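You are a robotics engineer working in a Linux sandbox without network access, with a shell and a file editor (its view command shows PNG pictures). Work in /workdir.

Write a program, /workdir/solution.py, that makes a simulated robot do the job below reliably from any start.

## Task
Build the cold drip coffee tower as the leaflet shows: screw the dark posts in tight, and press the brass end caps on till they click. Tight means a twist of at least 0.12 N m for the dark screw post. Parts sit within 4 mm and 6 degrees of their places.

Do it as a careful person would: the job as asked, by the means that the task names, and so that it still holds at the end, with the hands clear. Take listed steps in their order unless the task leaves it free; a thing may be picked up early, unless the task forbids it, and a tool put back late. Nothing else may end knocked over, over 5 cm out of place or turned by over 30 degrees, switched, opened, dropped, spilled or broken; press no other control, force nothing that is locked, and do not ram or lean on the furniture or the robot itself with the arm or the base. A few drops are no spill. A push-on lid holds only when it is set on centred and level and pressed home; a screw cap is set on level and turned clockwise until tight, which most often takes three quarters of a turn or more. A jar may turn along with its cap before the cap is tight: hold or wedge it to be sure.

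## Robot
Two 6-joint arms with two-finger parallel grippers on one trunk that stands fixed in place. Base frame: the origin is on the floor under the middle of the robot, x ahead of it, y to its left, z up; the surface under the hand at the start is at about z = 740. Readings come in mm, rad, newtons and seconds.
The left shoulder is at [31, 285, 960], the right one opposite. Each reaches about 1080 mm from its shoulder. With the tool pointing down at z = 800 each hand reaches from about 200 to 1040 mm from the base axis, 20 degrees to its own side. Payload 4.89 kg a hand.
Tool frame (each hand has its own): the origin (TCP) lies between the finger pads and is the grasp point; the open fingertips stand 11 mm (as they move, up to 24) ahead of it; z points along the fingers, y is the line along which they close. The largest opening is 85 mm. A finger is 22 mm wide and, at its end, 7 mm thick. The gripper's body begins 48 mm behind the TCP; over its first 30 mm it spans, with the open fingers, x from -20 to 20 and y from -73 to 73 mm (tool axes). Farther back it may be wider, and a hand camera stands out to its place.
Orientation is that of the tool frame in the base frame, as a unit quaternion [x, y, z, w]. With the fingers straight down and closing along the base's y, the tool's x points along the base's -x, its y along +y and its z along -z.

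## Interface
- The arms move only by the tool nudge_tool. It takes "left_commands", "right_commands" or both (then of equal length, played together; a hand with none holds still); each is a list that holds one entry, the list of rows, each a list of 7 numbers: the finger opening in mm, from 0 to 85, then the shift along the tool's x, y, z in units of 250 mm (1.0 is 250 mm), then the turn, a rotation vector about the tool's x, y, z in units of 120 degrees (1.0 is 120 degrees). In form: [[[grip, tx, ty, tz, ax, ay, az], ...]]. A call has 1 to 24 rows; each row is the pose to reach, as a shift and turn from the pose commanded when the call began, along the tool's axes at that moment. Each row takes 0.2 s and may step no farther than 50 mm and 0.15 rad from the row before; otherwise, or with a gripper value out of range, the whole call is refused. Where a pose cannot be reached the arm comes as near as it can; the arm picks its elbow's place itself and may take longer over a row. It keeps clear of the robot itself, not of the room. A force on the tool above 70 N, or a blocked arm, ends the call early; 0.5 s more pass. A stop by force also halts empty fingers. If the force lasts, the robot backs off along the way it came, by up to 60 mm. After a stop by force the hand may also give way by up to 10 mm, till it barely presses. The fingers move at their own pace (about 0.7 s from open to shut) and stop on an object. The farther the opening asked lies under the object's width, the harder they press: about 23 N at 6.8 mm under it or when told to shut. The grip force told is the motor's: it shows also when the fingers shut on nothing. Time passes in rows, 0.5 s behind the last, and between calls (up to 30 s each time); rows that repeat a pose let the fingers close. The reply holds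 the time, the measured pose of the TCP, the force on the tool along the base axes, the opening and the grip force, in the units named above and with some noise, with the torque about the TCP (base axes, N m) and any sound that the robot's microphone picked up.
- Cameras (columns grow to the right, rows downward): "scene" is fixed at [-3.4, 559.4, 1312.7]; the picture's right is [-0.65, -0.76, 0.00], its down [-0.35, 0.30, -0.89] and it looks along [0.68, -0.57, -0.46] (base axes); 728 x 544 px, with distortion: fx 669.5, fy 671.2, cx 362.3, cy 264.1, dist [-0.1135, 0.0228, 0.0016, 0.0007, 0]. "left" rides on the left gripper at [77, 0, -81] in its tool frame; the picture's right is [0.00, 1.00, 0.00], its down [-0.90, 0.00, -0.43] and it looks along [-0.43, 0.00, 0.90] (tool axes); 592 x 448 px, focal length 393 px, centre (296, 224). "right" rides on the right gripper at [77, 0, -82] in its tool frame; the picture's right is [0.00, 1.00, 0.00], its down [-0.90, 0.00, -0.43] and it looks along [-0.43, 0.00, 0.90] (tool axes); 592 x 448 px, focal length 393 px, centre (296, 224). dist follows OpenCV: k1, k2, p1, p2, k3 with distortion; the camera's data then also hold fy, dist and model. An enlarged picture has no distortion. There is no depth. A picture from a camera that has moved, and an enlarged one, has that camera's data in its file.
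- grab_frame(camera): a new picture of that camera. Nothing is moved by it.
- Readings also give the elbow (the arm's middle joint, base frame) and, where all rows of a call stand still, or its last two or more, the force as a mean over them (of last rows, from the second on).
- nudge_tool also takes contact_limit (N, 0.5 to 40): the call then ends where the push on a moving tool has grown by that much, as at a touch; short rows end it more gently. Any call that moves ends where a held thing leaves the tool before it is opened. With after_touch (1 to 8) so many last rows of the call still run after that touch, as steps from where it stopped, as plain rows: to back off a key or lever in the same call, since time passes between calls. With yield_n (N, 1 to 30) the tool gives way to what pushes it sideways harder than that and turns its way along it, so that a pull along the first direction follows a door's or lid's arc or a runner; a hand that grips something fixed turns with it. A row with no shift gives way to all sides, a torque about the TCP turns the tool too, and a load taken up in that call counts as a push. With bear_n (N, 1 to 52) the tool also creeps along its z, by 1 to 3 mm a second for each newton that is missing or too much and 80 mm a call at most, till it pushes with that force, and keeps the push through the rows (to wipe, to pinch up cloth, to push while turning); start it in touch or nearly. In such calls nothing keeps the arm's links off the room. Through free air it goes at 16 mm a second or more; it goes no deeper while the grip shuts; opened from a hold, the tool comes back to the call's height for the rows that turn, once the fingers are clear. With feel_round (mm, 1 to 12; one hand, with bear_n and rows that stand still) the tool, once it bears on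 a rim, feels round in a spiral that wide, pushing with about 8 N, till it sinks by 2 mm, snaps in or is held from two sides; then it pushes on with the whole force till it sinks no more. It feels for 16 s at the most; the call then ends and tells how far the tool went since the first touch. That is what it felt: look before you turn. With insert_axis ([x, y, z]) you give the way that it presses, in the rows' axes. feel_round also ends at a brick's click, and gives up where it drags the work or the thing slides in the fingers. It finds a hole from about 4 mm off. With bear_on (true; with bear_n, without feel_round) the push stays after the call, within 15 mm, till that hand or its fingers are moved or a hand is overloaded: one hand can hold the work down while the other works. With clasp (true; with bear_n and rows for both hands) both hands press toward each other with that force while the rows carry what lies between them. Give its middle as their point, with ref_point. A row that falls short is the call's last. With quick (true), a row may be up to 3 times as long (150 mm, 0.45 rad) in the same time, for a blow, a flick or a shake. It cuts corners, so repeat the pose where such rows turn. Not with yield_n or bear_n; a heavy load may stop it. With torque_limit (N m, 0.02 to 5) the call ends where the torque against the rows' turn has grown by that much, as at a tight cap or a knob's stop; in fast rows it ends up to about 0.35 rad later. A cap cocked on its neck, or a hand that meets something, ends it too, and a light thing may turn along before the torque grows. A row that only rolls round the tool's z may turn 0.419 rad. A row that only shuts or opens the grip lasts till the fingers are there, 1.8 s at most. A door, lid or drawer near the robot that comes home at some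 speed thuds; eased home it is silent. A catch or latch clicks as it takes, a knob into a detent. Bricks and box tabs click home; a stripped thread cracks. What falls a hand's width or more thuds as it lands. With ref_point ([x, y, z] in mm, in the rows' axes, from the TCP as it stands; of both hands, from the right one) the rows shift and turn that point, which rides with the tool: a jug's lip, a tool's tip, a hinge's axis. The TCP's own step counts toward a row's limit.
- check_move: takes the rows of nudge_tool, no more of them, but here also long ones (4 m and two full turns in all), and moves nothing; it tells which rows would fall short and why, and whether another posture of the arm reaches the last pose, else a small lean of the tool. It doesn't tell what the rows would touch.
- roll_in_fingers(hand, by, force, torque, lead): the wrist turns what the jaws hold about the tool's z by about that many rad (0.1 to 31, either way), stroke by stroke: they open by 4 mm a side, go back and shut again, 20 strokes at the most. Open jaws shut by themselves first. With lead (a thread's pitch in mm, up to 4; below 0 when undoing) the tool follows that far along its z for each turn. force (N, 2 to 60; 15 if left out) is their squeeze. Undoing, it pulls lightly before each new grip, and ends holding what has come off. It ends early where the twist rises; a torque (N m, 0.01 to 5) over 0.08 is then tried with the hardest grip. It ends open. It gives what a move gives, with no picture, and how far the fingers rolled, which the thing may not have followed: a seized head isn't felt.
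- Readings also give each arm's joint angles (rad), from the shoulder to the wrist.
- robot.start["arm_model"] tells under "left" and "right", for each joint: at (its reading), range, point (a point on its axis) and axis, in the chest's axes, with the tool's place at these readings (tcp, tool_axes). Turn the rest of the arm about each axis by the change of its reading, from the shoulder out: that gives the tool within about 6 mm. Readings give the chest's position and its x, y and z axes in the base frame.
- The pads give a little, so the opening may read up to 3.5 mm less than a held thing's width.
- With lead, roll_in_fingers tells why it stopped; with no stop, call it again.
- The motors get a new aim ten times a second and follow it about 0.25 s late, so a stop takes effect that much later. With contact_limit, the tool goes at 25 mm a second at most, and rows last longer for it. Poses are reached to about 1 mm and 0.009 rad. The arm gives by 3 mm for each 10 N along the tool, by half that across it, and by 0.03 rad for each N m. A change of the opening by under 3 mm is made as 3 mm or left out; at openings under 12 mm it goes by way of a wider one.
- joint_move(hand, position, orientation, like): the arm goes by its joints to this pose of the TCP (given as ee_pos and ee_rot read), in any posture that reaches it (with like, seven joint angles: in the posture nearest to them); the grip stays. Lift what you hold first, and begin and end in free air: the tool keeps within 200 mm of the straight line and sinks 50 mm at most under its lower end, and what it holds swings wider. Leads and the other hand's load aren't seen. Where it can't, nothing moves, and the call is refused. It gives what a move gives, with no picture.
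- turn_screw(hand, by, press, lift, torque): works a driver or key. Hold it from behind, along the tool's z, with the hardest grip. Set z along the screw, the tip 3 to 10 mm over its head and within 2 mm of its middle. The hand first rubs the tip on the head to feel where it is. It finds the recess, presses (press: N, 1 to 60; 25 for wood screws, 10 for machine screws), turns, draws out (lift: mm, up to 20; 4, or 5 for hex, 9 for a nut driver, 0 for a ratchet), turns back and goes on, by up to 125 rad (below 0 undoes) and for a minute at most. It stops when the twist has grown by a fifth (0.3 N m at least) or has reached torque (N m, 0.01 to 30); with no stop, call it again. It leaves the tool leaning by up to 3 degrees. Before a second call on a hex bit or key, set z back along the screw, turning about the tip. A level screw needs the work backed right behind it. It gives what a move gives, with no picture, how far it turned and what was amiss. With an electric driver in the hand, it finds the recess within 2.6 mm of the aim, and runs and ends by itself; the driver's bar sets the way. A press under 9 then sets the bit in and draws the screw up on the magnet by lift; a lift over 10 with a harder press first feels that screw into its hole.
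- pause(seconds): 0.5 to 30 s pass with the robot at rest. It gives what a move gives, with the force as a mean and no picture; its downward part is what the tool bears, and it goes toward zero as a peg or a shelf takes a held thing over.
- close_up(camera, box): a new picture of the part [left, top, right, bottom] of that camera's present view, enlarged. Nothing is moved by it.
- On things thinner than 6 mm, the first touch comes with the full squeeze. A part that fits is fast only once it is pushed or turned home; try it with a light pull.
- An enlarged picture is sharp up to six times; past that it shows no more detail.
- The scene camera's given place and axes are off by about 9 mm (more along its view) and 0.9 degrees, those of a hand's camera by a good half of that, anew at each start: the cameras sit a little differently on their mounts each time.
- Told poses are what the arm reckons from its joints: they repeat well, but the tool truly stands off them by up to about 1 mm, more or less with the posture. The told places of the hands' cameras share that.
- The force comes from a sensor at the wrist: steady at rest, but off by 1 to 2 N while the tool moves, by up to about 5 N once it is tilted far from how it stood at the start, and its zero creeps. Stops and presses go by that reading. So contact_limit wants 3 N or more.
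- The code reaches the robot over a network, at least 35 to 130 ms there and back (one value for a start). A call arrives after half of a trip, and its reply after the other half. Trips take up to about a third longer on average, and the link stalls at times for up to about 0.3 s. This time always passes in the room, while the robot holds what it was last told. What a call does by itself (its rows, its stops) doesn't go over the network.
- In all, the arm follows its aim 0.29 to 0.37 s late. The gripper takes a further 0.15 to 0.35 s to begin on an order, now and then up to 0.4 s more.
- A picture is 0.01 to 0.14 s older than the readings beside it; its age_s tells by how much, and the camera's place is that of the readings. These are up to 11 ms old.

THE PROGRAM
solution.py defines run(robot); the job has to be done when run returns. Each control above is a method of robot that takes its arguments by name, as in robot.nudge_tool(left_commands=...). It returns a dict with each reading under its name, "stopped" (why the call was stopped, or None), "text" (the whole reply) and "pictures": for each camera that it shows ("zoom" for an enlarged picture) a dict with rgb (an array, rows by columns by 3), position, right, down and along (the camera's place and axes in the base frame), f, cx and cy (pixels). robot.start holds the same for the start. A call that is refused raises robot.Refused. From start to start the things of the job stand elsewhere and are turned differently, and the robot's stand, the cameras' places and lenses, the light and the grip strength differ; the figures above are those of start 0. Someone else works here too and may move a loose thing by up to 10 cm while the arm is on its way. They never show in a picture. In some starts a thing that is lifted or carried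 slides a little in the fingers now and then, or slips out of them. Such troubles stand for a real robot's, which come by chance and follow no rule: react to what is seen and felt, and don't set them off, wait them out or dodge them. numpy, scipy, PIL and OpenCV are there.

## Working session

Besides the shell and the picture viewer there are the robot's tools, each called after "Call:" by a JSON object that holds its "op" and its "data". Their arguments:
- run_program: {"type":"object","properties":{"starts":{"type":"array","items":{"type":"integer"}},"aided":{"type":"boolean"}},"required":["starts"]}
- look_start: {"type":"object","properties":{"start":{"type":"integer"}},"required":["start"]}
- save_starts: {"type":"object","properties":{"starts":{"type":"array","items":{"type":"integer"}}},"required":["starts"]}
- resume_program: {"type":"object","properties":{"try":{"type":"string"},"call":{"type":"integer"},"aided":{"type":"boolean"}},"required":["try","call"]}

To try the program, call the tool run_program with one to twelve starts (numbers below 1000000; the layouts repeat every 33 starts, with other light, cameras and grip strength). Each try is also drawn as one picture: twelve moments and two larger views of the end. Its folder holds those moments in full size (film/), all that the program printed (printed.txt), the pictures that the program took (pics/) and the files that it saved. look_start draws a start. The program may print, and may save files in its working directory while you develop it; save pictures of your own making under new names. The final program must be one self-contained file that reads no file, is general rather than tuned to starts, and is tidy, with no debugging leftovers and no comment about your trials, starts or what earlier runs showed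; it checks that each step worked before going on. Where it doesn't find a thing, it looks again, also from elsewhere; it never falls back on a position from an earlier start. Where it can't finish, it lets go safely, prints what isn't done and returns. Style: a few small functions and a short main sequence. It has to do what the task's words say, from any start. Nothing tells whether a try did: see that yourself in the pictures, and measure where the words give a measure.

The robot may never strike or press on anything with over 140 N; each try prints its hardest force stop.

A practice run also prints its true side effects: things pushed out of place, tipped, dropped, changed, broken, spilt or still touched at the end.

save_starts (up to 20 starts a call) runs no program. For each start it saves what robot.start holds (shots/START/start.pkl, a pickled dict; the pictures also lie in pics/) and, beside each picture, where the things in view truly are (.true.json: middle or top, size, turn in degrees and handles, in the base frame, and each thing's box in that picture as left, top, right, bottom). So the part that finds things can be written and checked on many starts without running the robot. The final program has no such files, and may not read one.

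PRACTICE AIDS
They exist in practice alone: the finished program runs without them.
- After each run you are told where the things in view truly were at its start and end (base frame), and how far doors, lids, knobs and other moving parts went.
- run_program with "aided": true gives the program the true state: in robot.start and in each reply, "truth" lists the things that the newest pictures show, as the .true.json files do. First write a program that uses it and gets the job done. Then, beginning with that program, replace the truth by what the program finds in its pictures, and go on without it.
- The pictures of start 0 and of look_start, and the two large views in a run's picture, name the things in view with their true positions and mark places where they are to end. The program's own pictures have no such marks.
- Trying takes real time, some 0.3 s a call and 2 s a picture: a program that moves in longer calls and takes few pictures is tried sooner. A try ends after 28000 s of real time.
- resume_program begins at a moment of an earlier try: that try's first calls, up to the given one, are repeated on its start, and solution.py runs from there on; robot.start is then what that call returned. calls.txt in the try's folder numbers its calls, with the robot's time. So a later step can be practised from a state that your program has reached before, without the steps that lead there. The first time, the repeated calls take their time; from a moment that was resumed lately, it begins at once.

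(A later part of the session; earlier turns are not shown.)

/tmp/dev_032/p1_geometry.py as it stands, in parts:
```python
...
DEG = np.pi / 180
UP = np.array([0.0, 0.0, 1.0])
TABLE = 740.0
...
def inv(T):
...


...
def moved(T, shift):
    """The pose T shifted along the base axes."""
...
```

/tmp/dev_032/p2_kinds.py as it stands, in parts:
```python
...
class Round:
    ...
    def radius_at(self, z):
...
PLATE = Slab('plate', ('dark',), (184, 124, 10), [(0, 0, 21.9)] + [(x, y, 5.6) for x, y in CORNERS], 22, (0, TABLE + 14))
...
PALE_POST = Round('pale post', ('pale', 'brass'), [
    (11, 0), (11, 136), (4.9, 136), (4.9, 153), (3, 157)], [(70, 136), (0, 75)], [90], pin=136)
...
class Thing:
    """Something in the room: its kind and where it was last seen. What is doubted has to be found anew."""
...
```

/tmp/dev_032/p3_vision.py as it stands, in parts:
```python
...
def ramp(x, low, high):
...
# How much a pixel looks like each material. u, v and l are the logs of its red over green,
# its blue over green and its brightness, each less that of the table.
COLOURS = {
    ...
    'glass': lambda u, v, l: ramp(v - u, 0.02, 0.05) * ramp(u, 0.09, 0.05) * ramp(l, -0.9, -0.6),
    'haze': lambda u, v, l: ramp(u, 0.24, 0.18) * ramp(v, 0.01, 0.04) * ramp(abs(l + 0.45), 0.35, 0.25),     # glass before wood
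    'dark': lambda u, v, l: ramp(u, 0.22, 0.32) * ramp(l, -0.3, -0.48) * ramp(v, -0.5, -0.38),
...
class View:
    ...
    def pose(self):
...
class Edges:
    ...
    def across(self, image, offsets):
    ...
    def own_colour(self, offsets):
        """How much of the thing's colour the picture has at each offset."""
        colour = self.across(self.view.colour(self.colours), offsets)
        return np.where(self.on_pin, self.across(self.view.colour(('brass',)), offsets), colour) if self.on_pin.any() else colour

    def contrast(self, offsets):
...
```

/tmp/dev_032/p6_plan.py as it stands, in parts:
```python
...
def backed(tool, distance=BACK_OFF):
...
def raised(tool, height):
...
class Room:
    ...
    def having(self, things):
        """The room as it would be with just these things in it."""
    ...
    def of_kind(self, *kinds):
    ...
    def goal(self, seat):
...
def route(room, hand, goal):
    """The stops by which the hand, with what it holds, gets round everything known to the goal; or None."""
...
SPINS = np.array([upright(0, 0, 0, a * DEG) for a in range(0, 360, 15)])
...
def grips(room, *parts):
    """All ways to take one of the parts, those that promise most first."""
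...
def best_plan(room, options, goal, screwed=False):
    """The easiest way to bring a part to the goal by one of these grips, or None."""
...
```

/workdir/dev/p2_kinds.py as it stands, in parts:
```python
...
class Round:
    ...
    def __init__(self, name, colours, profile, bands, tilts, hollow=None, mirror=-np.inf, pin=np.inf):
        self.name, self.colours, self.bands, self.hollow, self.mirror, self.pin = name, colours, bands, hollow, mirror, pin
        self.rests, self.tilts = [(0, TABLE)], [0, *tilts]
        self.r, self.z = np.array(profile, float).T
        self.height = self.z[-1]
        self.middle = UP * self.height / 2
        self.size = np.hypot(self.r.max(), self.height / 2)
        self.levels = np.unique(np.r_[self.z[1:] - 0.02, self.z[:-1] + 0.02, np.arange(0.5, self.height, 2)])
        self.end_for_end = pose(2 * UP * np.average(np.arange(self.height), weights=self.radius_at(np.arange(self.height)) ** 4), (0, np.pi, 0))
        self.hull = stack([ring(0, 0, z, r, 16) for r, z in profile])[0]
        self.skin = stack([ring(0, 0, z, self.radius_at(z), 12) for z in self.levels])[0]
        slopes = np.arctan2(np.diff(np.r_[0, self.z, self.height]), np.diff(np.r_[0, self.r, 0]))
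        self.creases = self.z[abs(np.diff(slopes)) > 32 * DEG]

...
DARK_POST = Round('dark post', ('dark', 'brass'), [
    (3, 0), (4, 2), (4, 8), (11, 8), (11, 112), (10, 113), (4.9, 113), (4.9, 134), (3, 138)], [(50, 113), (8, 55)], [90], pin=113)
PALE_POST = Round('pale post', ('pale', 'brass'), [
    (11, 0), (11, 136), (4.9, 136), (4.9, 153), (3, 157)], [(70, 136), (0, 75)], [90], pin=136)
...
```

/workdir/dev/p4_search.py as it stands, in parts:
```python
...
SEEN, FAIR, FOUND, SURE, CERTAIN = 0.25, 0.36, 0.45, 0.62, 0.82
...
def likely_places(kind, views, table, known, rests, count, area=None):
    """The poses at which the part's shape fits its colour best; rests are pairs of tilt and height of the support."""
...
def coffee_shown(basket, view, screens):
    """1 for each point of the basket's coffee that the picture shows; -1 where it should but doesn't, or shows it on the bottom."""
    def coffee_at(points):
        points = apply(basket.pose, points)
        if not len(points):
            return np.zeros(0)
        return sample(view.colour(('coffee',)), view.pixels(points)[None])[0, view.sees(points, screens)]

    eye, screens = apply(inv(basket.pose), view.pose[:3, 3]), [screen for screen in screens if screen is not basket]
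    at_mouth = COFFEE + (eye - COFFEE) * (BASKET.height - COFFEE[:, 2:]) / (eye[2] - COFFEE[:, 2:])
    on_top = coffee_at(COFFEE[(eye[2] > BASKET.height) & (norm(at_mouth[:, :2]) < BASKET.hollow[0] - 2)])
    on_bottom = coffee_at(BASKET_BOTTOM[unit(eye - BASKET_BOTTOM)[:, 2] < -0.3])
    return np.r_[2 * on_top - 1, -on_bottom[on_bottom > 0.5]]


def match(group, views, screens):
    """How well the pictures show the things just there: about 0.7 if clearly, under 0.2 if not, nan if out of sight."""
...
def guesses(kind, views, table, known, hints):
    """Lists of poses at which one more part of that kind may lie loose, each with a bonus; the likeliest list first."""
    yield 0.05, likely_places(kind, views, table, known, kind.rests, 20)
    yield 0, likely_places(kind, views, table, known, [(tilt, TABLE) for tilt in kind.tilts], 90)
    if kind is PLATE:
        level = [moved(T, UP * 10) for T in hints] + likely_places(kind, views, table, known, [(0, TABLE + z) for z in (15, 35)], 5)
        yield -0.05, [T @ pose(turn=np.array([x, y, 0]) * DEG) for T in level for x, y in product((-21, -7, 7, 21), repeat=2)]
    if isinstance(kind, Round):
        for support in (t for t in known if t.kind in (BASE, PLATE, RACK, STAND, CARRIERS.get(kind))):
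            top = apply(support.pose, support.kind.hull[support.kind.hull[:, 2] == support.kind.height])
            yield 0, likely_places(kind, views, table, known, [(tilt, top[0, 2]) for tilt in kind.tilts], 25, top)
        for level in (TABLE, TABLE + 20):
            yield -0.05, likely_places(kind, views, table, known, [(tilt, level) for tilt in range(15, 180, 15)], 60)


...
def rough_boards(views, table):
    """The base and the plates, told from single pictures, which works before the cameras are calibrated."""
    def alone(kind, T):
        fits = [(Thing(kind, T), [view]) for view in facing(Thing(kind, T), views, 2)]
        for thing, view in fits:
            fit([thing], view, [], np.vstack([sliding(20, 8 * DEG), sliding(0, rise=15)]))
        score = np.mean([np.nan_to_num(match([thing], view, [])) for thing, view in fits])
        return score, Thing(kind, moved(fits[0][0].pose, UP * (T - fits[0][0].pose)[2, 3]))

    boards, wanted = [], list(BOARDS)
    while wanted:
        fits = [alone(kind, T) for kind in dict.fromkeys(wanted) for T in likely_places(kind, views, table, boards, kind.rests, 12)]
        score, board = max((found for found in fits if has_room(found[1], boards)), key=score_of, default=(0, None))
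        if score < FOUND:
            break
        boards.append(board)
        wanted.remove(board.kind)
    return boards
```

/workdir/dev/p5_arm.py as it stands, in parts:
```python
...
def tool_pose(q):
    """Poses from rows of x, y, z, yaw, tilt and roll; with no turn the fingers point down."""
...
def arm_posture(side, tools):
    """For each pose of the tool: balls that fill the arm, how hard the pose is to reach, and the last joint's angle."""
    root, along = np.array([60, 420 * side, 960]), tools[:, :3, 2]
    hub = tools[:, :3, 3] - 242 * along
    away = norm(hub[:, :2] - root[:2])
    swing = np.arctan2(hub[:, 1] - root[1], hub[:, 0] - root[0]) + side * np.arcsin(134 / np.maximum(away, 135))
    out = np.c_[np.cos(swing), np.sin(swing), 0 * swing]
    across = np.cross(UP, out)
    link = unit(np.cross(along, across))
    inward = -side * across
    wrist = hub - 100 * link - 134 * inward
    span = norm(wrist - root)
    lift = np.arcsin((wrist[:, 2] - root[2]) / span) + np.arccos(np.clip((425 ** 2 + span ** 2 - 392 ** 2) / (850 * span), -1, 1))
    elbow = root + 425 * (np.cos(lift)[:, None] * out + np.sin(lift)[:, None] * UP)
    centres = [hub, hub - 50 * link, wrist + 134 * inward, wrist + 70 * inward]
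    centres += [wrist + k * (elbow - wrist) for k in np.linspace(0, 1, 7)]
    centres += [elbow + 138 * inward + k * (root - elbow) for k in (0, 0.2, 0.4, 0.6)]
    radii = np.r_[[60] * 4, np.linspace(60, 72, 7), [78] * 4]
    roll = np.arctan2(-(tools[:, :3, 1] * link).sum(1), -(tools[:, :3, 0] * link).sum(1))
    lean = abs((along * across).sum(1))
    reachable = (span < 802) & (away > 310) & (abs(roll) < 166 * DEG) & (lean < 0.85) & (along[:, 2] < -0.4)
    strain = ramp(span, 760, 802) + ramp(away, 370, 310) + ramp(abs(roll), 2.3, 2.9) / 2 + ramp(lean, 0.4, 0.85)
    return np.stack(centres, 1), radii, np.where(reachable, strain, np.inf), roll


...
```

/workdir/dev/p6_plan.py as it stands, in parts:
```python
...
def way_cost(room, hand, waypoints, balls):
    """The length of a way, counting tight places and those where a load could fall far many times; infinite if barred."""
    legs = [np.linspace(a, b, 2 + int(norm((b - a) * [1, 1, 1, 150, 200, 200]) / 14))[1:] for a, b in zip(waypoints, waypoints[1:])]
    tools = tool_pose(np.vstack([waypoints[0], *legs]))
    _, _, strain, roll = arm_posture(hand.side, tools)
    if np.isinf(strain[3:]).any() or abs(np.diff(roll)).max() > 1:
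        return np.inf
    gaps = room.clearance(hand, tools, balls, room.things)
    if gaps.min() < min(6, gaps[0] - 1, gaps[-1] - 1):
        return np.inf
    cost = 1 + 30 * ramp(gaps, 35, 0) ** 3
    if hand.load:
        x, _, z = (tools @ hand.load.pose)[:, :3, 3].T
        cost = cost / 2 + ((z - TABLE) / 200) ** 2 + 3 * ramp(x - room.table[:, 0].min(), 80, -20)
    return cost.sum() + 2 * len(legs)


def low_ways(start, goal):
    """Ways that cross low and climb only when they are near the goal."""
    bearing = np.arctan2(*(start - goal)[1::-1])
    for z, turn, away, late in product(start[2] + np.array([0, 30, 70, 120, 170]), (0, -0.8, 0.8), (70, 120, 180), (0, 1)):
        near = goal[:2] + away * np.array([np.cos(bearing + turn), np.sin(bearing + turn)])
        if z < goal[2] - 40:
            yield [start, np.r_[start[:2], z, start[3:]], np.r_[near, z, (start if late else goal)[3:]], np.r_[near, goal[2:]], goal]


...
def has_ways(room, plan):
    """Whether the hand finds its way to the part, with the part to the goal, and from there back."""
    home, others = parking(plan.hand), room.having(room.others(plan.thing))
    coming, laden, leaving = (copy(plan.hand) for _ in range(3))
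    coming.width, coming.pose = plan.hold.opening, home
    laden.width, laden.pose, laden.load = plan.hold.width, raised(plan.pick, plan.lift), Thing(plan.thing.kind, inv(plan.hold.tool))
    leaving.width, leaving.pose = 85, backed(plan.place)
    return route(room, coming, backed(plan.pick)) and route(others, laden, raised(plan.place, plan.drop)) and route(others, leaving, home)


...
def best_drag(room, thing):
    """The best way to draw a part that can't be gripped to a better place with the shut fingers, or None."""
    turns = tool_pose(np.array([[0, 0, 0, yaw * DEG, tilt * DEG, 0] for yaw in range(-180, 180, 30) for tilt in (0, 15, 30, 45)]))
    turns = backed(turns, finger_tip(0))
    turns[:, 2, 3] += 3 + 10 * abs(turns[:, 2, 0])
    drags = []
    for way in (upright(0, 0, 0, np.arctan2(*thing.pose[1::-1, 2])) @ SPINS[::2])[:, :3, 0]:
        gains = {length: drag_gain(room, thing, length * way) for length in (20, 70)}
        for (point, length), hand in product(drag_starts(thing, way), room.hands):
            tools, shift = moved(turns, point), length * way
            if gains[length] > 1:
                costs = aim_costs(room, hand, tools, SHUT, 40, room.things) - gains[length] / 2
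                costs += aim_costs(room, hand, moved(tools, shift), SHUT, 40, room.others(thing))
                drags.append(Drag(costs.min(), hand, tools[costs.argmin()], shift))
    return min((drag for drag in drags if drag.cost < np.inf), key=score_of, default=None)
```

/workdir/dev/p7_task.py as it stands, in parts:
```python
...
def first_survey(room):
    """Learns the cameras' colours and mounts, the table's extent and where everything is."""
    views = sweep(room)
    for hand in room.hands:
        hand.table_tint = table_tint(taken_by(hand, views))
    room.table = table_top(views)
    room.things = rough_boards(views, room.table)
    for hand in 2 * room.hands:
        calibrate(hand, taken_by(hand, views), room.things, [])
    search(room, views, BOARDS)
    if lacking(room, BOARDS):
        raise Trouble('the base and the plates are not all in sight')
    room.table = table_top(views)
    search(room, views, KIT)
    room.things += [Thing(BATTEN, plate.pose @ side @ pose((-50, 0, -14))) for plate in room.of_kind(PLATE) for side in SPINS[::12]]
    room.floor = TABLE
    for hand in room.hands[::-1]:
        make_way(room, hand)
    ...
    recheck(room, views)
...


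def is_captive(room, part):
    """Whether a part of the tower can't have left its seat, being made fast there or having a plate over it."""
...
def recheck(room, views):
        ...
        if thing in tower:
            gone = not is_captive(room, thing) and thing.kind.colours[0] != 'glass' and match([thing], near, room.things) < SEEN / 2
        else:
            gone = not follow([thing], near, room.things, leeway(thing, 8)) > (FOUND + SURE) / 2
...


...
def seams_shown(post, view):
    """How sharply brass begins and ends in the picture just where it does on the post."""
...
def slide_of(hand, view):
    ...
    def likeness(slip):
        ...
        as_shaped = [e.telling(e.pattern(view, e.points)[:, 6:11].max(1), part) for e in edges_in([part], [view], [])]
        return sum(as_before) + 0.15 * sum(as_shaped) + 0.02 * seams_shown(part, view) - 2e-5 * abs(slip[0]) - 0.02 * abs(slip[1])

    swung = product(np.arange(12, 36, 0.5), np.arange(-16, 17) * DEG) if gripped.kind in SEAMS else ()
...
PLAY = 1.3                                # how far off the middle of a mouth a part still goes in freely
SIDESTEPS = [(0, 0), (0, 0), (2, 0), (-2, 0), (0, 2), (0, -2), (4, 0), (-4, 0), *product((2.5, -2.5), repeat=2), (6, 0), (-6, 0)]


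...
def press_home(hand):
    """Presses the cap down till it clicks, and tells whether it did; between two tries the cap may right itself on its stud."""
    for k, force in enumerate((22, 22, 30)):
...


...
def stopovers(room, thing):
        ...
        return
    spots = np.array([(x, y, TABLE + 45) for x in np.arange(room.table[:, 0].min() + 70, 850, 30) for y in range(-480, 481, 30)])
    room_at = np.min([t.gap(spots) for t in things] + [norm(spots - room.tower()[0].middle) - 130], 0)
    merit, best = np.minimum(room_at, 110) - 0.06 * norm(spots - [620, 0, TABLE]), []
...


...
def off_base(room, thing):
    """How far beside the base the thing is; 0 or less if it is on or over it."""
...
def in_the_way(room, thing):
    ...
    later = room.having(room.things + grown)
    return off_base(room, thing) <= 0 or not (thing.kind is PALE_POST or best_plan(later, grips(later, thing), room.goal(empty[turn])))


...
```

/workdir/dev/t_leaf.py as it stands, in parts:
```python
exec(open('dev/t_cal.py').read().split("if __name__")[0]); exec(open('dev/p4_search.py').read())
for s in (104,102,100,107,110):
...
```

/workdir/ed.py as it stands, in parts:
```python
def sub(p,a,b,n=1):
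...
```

```bash
cd /workdir; cp -r dev /tmp/dev_034; cat > /tmp/e.py <<'E'
from ed import *
sub('p2_kinds.py','''        self.end_for_end = pose(2 * UP * np.average(np.arange(self.height), weights=self.radius_at(np.arange(self.height)) ** 4), (0, np.pi, 0))
''','''        heights = np.arange(self.height)
        self.end_for_end = pose(2 * UP * np.average(heights, weights=self.radius_at(heights) ** 4), (0, np.pi, 0))
''')
sub('p2_kinds.py','''(4.9, 134), (3, 138)], [(50, 113), (8, 55)], [90], pin=113)''','''(4.9, 134), (3, 138)],
    [(50, 113), (8, 55)], [90], pin=113)''')
sub('p3_vision.py','''ramp(abs(l + 0.45), 0.35, 0.25),     # glass before wood''','''ramp(abs(l + 0.45), 0.35, 0.25),''')
sub('p3_vision.py','''# its blue over green and its brightness, each less that of the table.''','''# its blue over green and its brightness, each less that of the table. Haze is glass before wood.''')
sub('p3_vision.py','''        return np.where(self.on_pin, self.across(self.view.colour(('brass',)), offsets), colour) if self.on_pin.any() else colour
''','''        if self.on_pin.any():
            colour = np.where(self.on_pin, self.across(self.view.colour(('brass',)), offsets), colour)
        return colour
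''')
sub('p4_search.py','''"""1 for each point of the basket's coffee that the picture shows; -1 where it should but doesn't, or shows it on the bottom."""''',
'''"""1 for each point of the coffee that the picture shows; -1 where it should but doesn't, or shows it on the bottom."""''')
sub('p4_search.py','''        level = [moved(T, UP * 10) for T in hints] + likely_places(kind, views, table, known, [(0, TABLE + z) for z in (15, 35)], 5)
''','''        level = [moved(T, UP * 10) for T in hints]
        level += likely_places(kind, views, table, known, [(0, TABLE + z) for z in (15, 35)], 5)
''')
sub('p4_search.py','''        fits = [alone(kind, T) for kind in dict.fromkeys(wanted) for T in likely_places(kind, views, table, boards, kind.rests, 12)]
''','''        fits = [alone(kind, T) for kind in dict.fromkeys(wanted)
                for T in likely_places(kind, views, table, boards, kind.rests, 12)]
''')
sub('p5_arm.py','''    lift = np.arcsin((wrist[:, 2] - root[2]) / span) + np.arccos(np.clip((425 ** 2 + span ** 2 - 392 ** 2) / (850 * span), -1, 1))
''','''    bend = np.arccos(np.clip((425 ** 2 + span ** 2 - 392 ** 2) / (850 * span), -1, 1))
    lift = np.arcsin((wrist[:, 2] - root[2]) / span) + bend
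''')
sub('p6_plan.py','''/ 14))[1:] for a, b in zip(waypoints, waypoints[1:])]''','''/ 14))[1:]
            for a, b in zip(waypoints, waypoints[1:])]''')
sub('p6_plan.py','''            yield [start, np.r_[start[:2], z, start[3:]], np.r_[near, z, (start if late else goal)[3:]], np.r_[near, goal[2:]], goal]
''','''            turned = (start if late else goal)[3:]
            yield [start, np.r_[start[:2], z, start[3:]], np.r_[near, z, turned], np.r_[near, goal[2:]], goal]
''')
sub('p6_plan.py','''    laden.width, laden.pose, laden.load = plan.hold.width, raised(plan.pick, plan.lift), Thing(plan.thing.kind, inv(plan.hold.tool))
''','''    laden.width, laden.pose = plan.hold.width, raised(plan.pick, plan.lift)
    laden.load = Thing(plan.thing.kind, inv(plan.hold.tool))
''')
sub('p6_plan.py','''    return route(room, coming, backed(plan.pick)) and route(others, laden, raised(plan.place, plan.drop)) and route(others, leaving, home)
''','''    legs = (room, coming, backed(plan.pick)), (others, laden, raised(plan.place, plan.drop)), (others, leaving, home)
    return all(route(*leg) for leg in legs)
''')
sub('p6_plan.py','''    turns = tool_pose(np.array([[0, 0, 0, yaw * DEG, tilt * DEG, 0] for yaw in range(-180, 180, 30) for tilt in (0, 15, 30, 45)]))
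''','''    turns = tool_pose(DEG * np.array([[0, 0, 0, yaw, tilt, 0] for yaw in range(-180, 180, 30) for tilt in (0, 15, 30, 45)]))
''')
sub('p7_task.py','''pose((-50, 0, -14))) for plate in room.of_kind(PLATE) for side in SPINS[::12]]''','''pose((-50, 0, -14)))
                    for plate in room.of_kind(PLATE) for side in SPINS[::12]]''')
sub('p7_task.py','''            gone = not is_captive(room, thing) and thing.kind.colours[0] != 'glass' and match([thing], near, room.things) < SEEN / 2
''','''            trusted = is_captive(room, thing) or thing.kind.colours[0] == 'glass'
            gone = not trusted and match([thing], near, room.things) < SEEN / 2
''')
sub('p7_task.py','''        return sum(as_before) + 0.15 * sum(as_shaped) + 0.02 * seams_shown(part, view) - 2e-5 * abs(slip[0]) - 0.02 * abs(slip[1])
''','''        unlikely = 2e-5 * abs(slip[0]) + 0.02 * abs(slip[1])
        return sum(as_before) + 0.15 * sum(as_shaped) + 0.02 * seams_shown(part, view) - unlikely
''')
sub('p7_task.py','''(4, 0), (-4, 0), *product((2.5, -2.5), repeat=2), (6, 0), (-6, 0)]''','''(4, 0), (-4, 0),
             *product((2.5, -2.5), repeat=2), (6, 0), (-6, 0)]''')
sub('p7_task.py','''"""Presses the cap down till it clicks, and tells whether it did; between two tries the cap may right itself on its stud."""''',
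'''"""Presses the cap down till it clicks, and tells whether it did; between tries the cap is left to right itself."""''')
sub('p7_task.py','''    spots = np.array([(x, y, TABLE + 45) for x in np.arange(room.table[:, 0].min() + 70, 850, 30) for y in range(-480, 481, 30)])
''','''    spots = np.array(list(product(np.arange(room.table[:, 0].min() + 70, 850, 30), range(-480, 481, 30), [TABLE + 45])))
''')
sub('p7_task.py','''    return off_base(room, thing) <= 0 or not (thing.kind is PALE_POST or best_plan(later, grips(later, thing), room.goal(empty[turn])))
''','''    if off_base(room, thing) <= 0:
        return True
    return thing.kind is not PALE_POST and not best_plan(later, grips(later, thing), room.goal(empty[turn]))
''')
E
PYTHONPATH=. python /tmp/e.py; sed -n '/^def in_the_way/,/^def make_room/p' dev/p7_task.py; cat dev/t_plan.py | head -30
```

```text
def in_the_way(room, thing):
    """Whether a loose part lies on the tower, or so near that it could not be taken once the tower has grown."""
    empty = room.empty_seats()
    turn = next((k for k, seat in enumerate(empty) if seat.kind is thing.kind), 0)
    if turn == 0 or off_base(room, thing) > 150:
        return False
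    grown = [Thing(seat.kind, room.goal(seat)) for seat in empty[:turn]]
    later = room.having(room.things + grown)
    if off_base(room, thing) <= 0:
        return True
    return thing.kind is not PALE_POST and not best_plan(later, grips(later, thing), room.goal(empty[turn]))


def make_room(room):
exec(open('/workdir/dev/off.py').read())
import pickle
def Q(h,T): q=h.config(T); return '(%.0f %.0f %.0f y%.0f t%.0f)'%(*q[:3],q[3]/DEG,q[4]/DEG)
COST=[]
def fake_move(h,goal,*a,**k): h.pose=goal; COST.append(goal)
Hand.move=fake_move
def dry(room,verbose):
    base=room.of_kind(BASE)[0].pose
    room.seats=[Seat(kind,(x,y,z)) for kind,places,z in STEPS for x,y in sorted(places,key=lambda place:-apply(base,[*place,0])[0])]
    for h in room.hands: h.pose=upright(450,450*h.side,1150)@DOWN; h.width=85
    out=[]
    for t in [t for t in room.others(*room.tower()) if isinstance(t.kind,Round)]:
        if in_the_way(room,t):
            w=way_aside(room,t,None)
            if w: t.pose=w[1]
            out.append("aside "+t.kind.name+(P(w[1]) if w else ' NONE'))
    for seat in room.seats:
        t0=time.time(); goal=room.goal(seat); loose=[t for t in room.others(*room.tower()) if t.kind is seat.kind]
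        p=best_plan(room,grips(room,*loose),goal,seat.kind is DARK_POST); note=''
        if not p:
            w=way_aside(room,loose[0],goal)
            if w: loose[0].pose=w[1]; note='R'; p=best_plan(room,grips(room,loose[0]),goal,seat.kind is DARK_POST)
        if not p:
            out.append(seat.kind.name[:4]+'=NONE'); loose[0].pose=goal; seat.part=loose[0]; continue
        t1=time.time(); h=p.hand; COST.clear()
        try:
            make_way(room,h); h.width=p.hold.width+SPARE; note+='a'; travel(room,h,backed(p.pick)); note=note[:-1]
            room.things.remove(p.thing); h.load=Thing(p.thing.kind,inv(p.hold.tool)); h.width=p.hold.width; h.pose=raised(p.pick,p.lift)
            note+='b'; travel(room,h,raised(p.place,p.drop)); note=note[:-1]
        except Trouble as e: note+='!'
```

```bash
cd /workdir; cat > /tmp/e.py <<'E'
from ed import *
sub('p7_task.py','''    grown = [Thing(seat.kind, room.goal(seat)) for seat in empty[:turn]]
    later = room.having(room.things + grown)
    if off_base(room, thing) <= 0:
        return True
''','''    if off_base(room, thing) <= 0:
        return True
    later = room.having(room.things + [Thing(seat.kind, room.goal(seat)) for seat in empty[:turn]])
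''')
E
PYTHONPATH=. python /tmp/e.py; tail -8 dev/t_plan.py; timeout 200 python dev/t_survey.py runs/032_start222 runs/031_start217 2>&1 | cut -c1-300; timeout 200 python dev/t_plan.py 24 2>&1 | cut -c1-400; ./mk.sh final
```

```text
        if p.thing not in room.things: room.things.append(p.thing)
        if verbose: print('%-9s %.1f %s w%.0f hc%.1f pick %s lift %d place %s drop %d stroke %.1f %s | %.1fs %.1fs legs %d'%(seat.kind.name,p.cost,p.hand.name[0],p.hold.width,p.hold.cost,Q(h,p.pick),p.lift,Q(h,p.place),p.drop,p.stroke,note,t1-t0,time.time()-t1,len(COST)),flush=True)
        h.load=None; h.pose=backed(p.place); h.width=p.hold.width+SPARE; p.thing.pose=goal; seat.part=p.thing
        out.append('%s%.1f%s'%(seat.kind.name[:3],p.cost,note))
    return out
for a in sys.argv[1:]:
    v=a.endswith('v'); l=int(a.strip('v')); room=room_of(pickle.load(open(f'worlds/{l}.pkl','rb'))); t=time.time()
    r=dry(room,v); print(l,P(room.of_kind(BASE)[0].pose),' '.join(r),'%.0fs'%(time.time()-t),flush=True)
222 31s [] pla91 bas87 pla88 lea86 rac94 dar76 pal78 dar75 pal76 dar75 pal75 dar75 pal72 sta69 bas72 car88 glo56 fun80 lid83 scr88 cap93 cap91 cap91 cap88
217 30s [] bas76 pla72 pla86 lea71 rac87 dar79 pal76 dar72 pal71 dar68 pal68 dar65 pal72 sta67 bas79 car85 glo70 fun66 lid75 scr87 cap91 cap87 cap88 cap82
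peak MB 367
24 (899.1 50.1 740.0 y-1.7 t0.0) dar7.0 dar4.9 dar1.7 dar1.8 car4.9 pla2.0 fun0.6 bas2.8 scr4.3 pal1.5 pal2.0 pal0.3 pal0.4 pla4.2 cap4.5 cap5.4 cap2.9 cap3.2 glo4.6 lid4.4 105s
1987 solution.py
```

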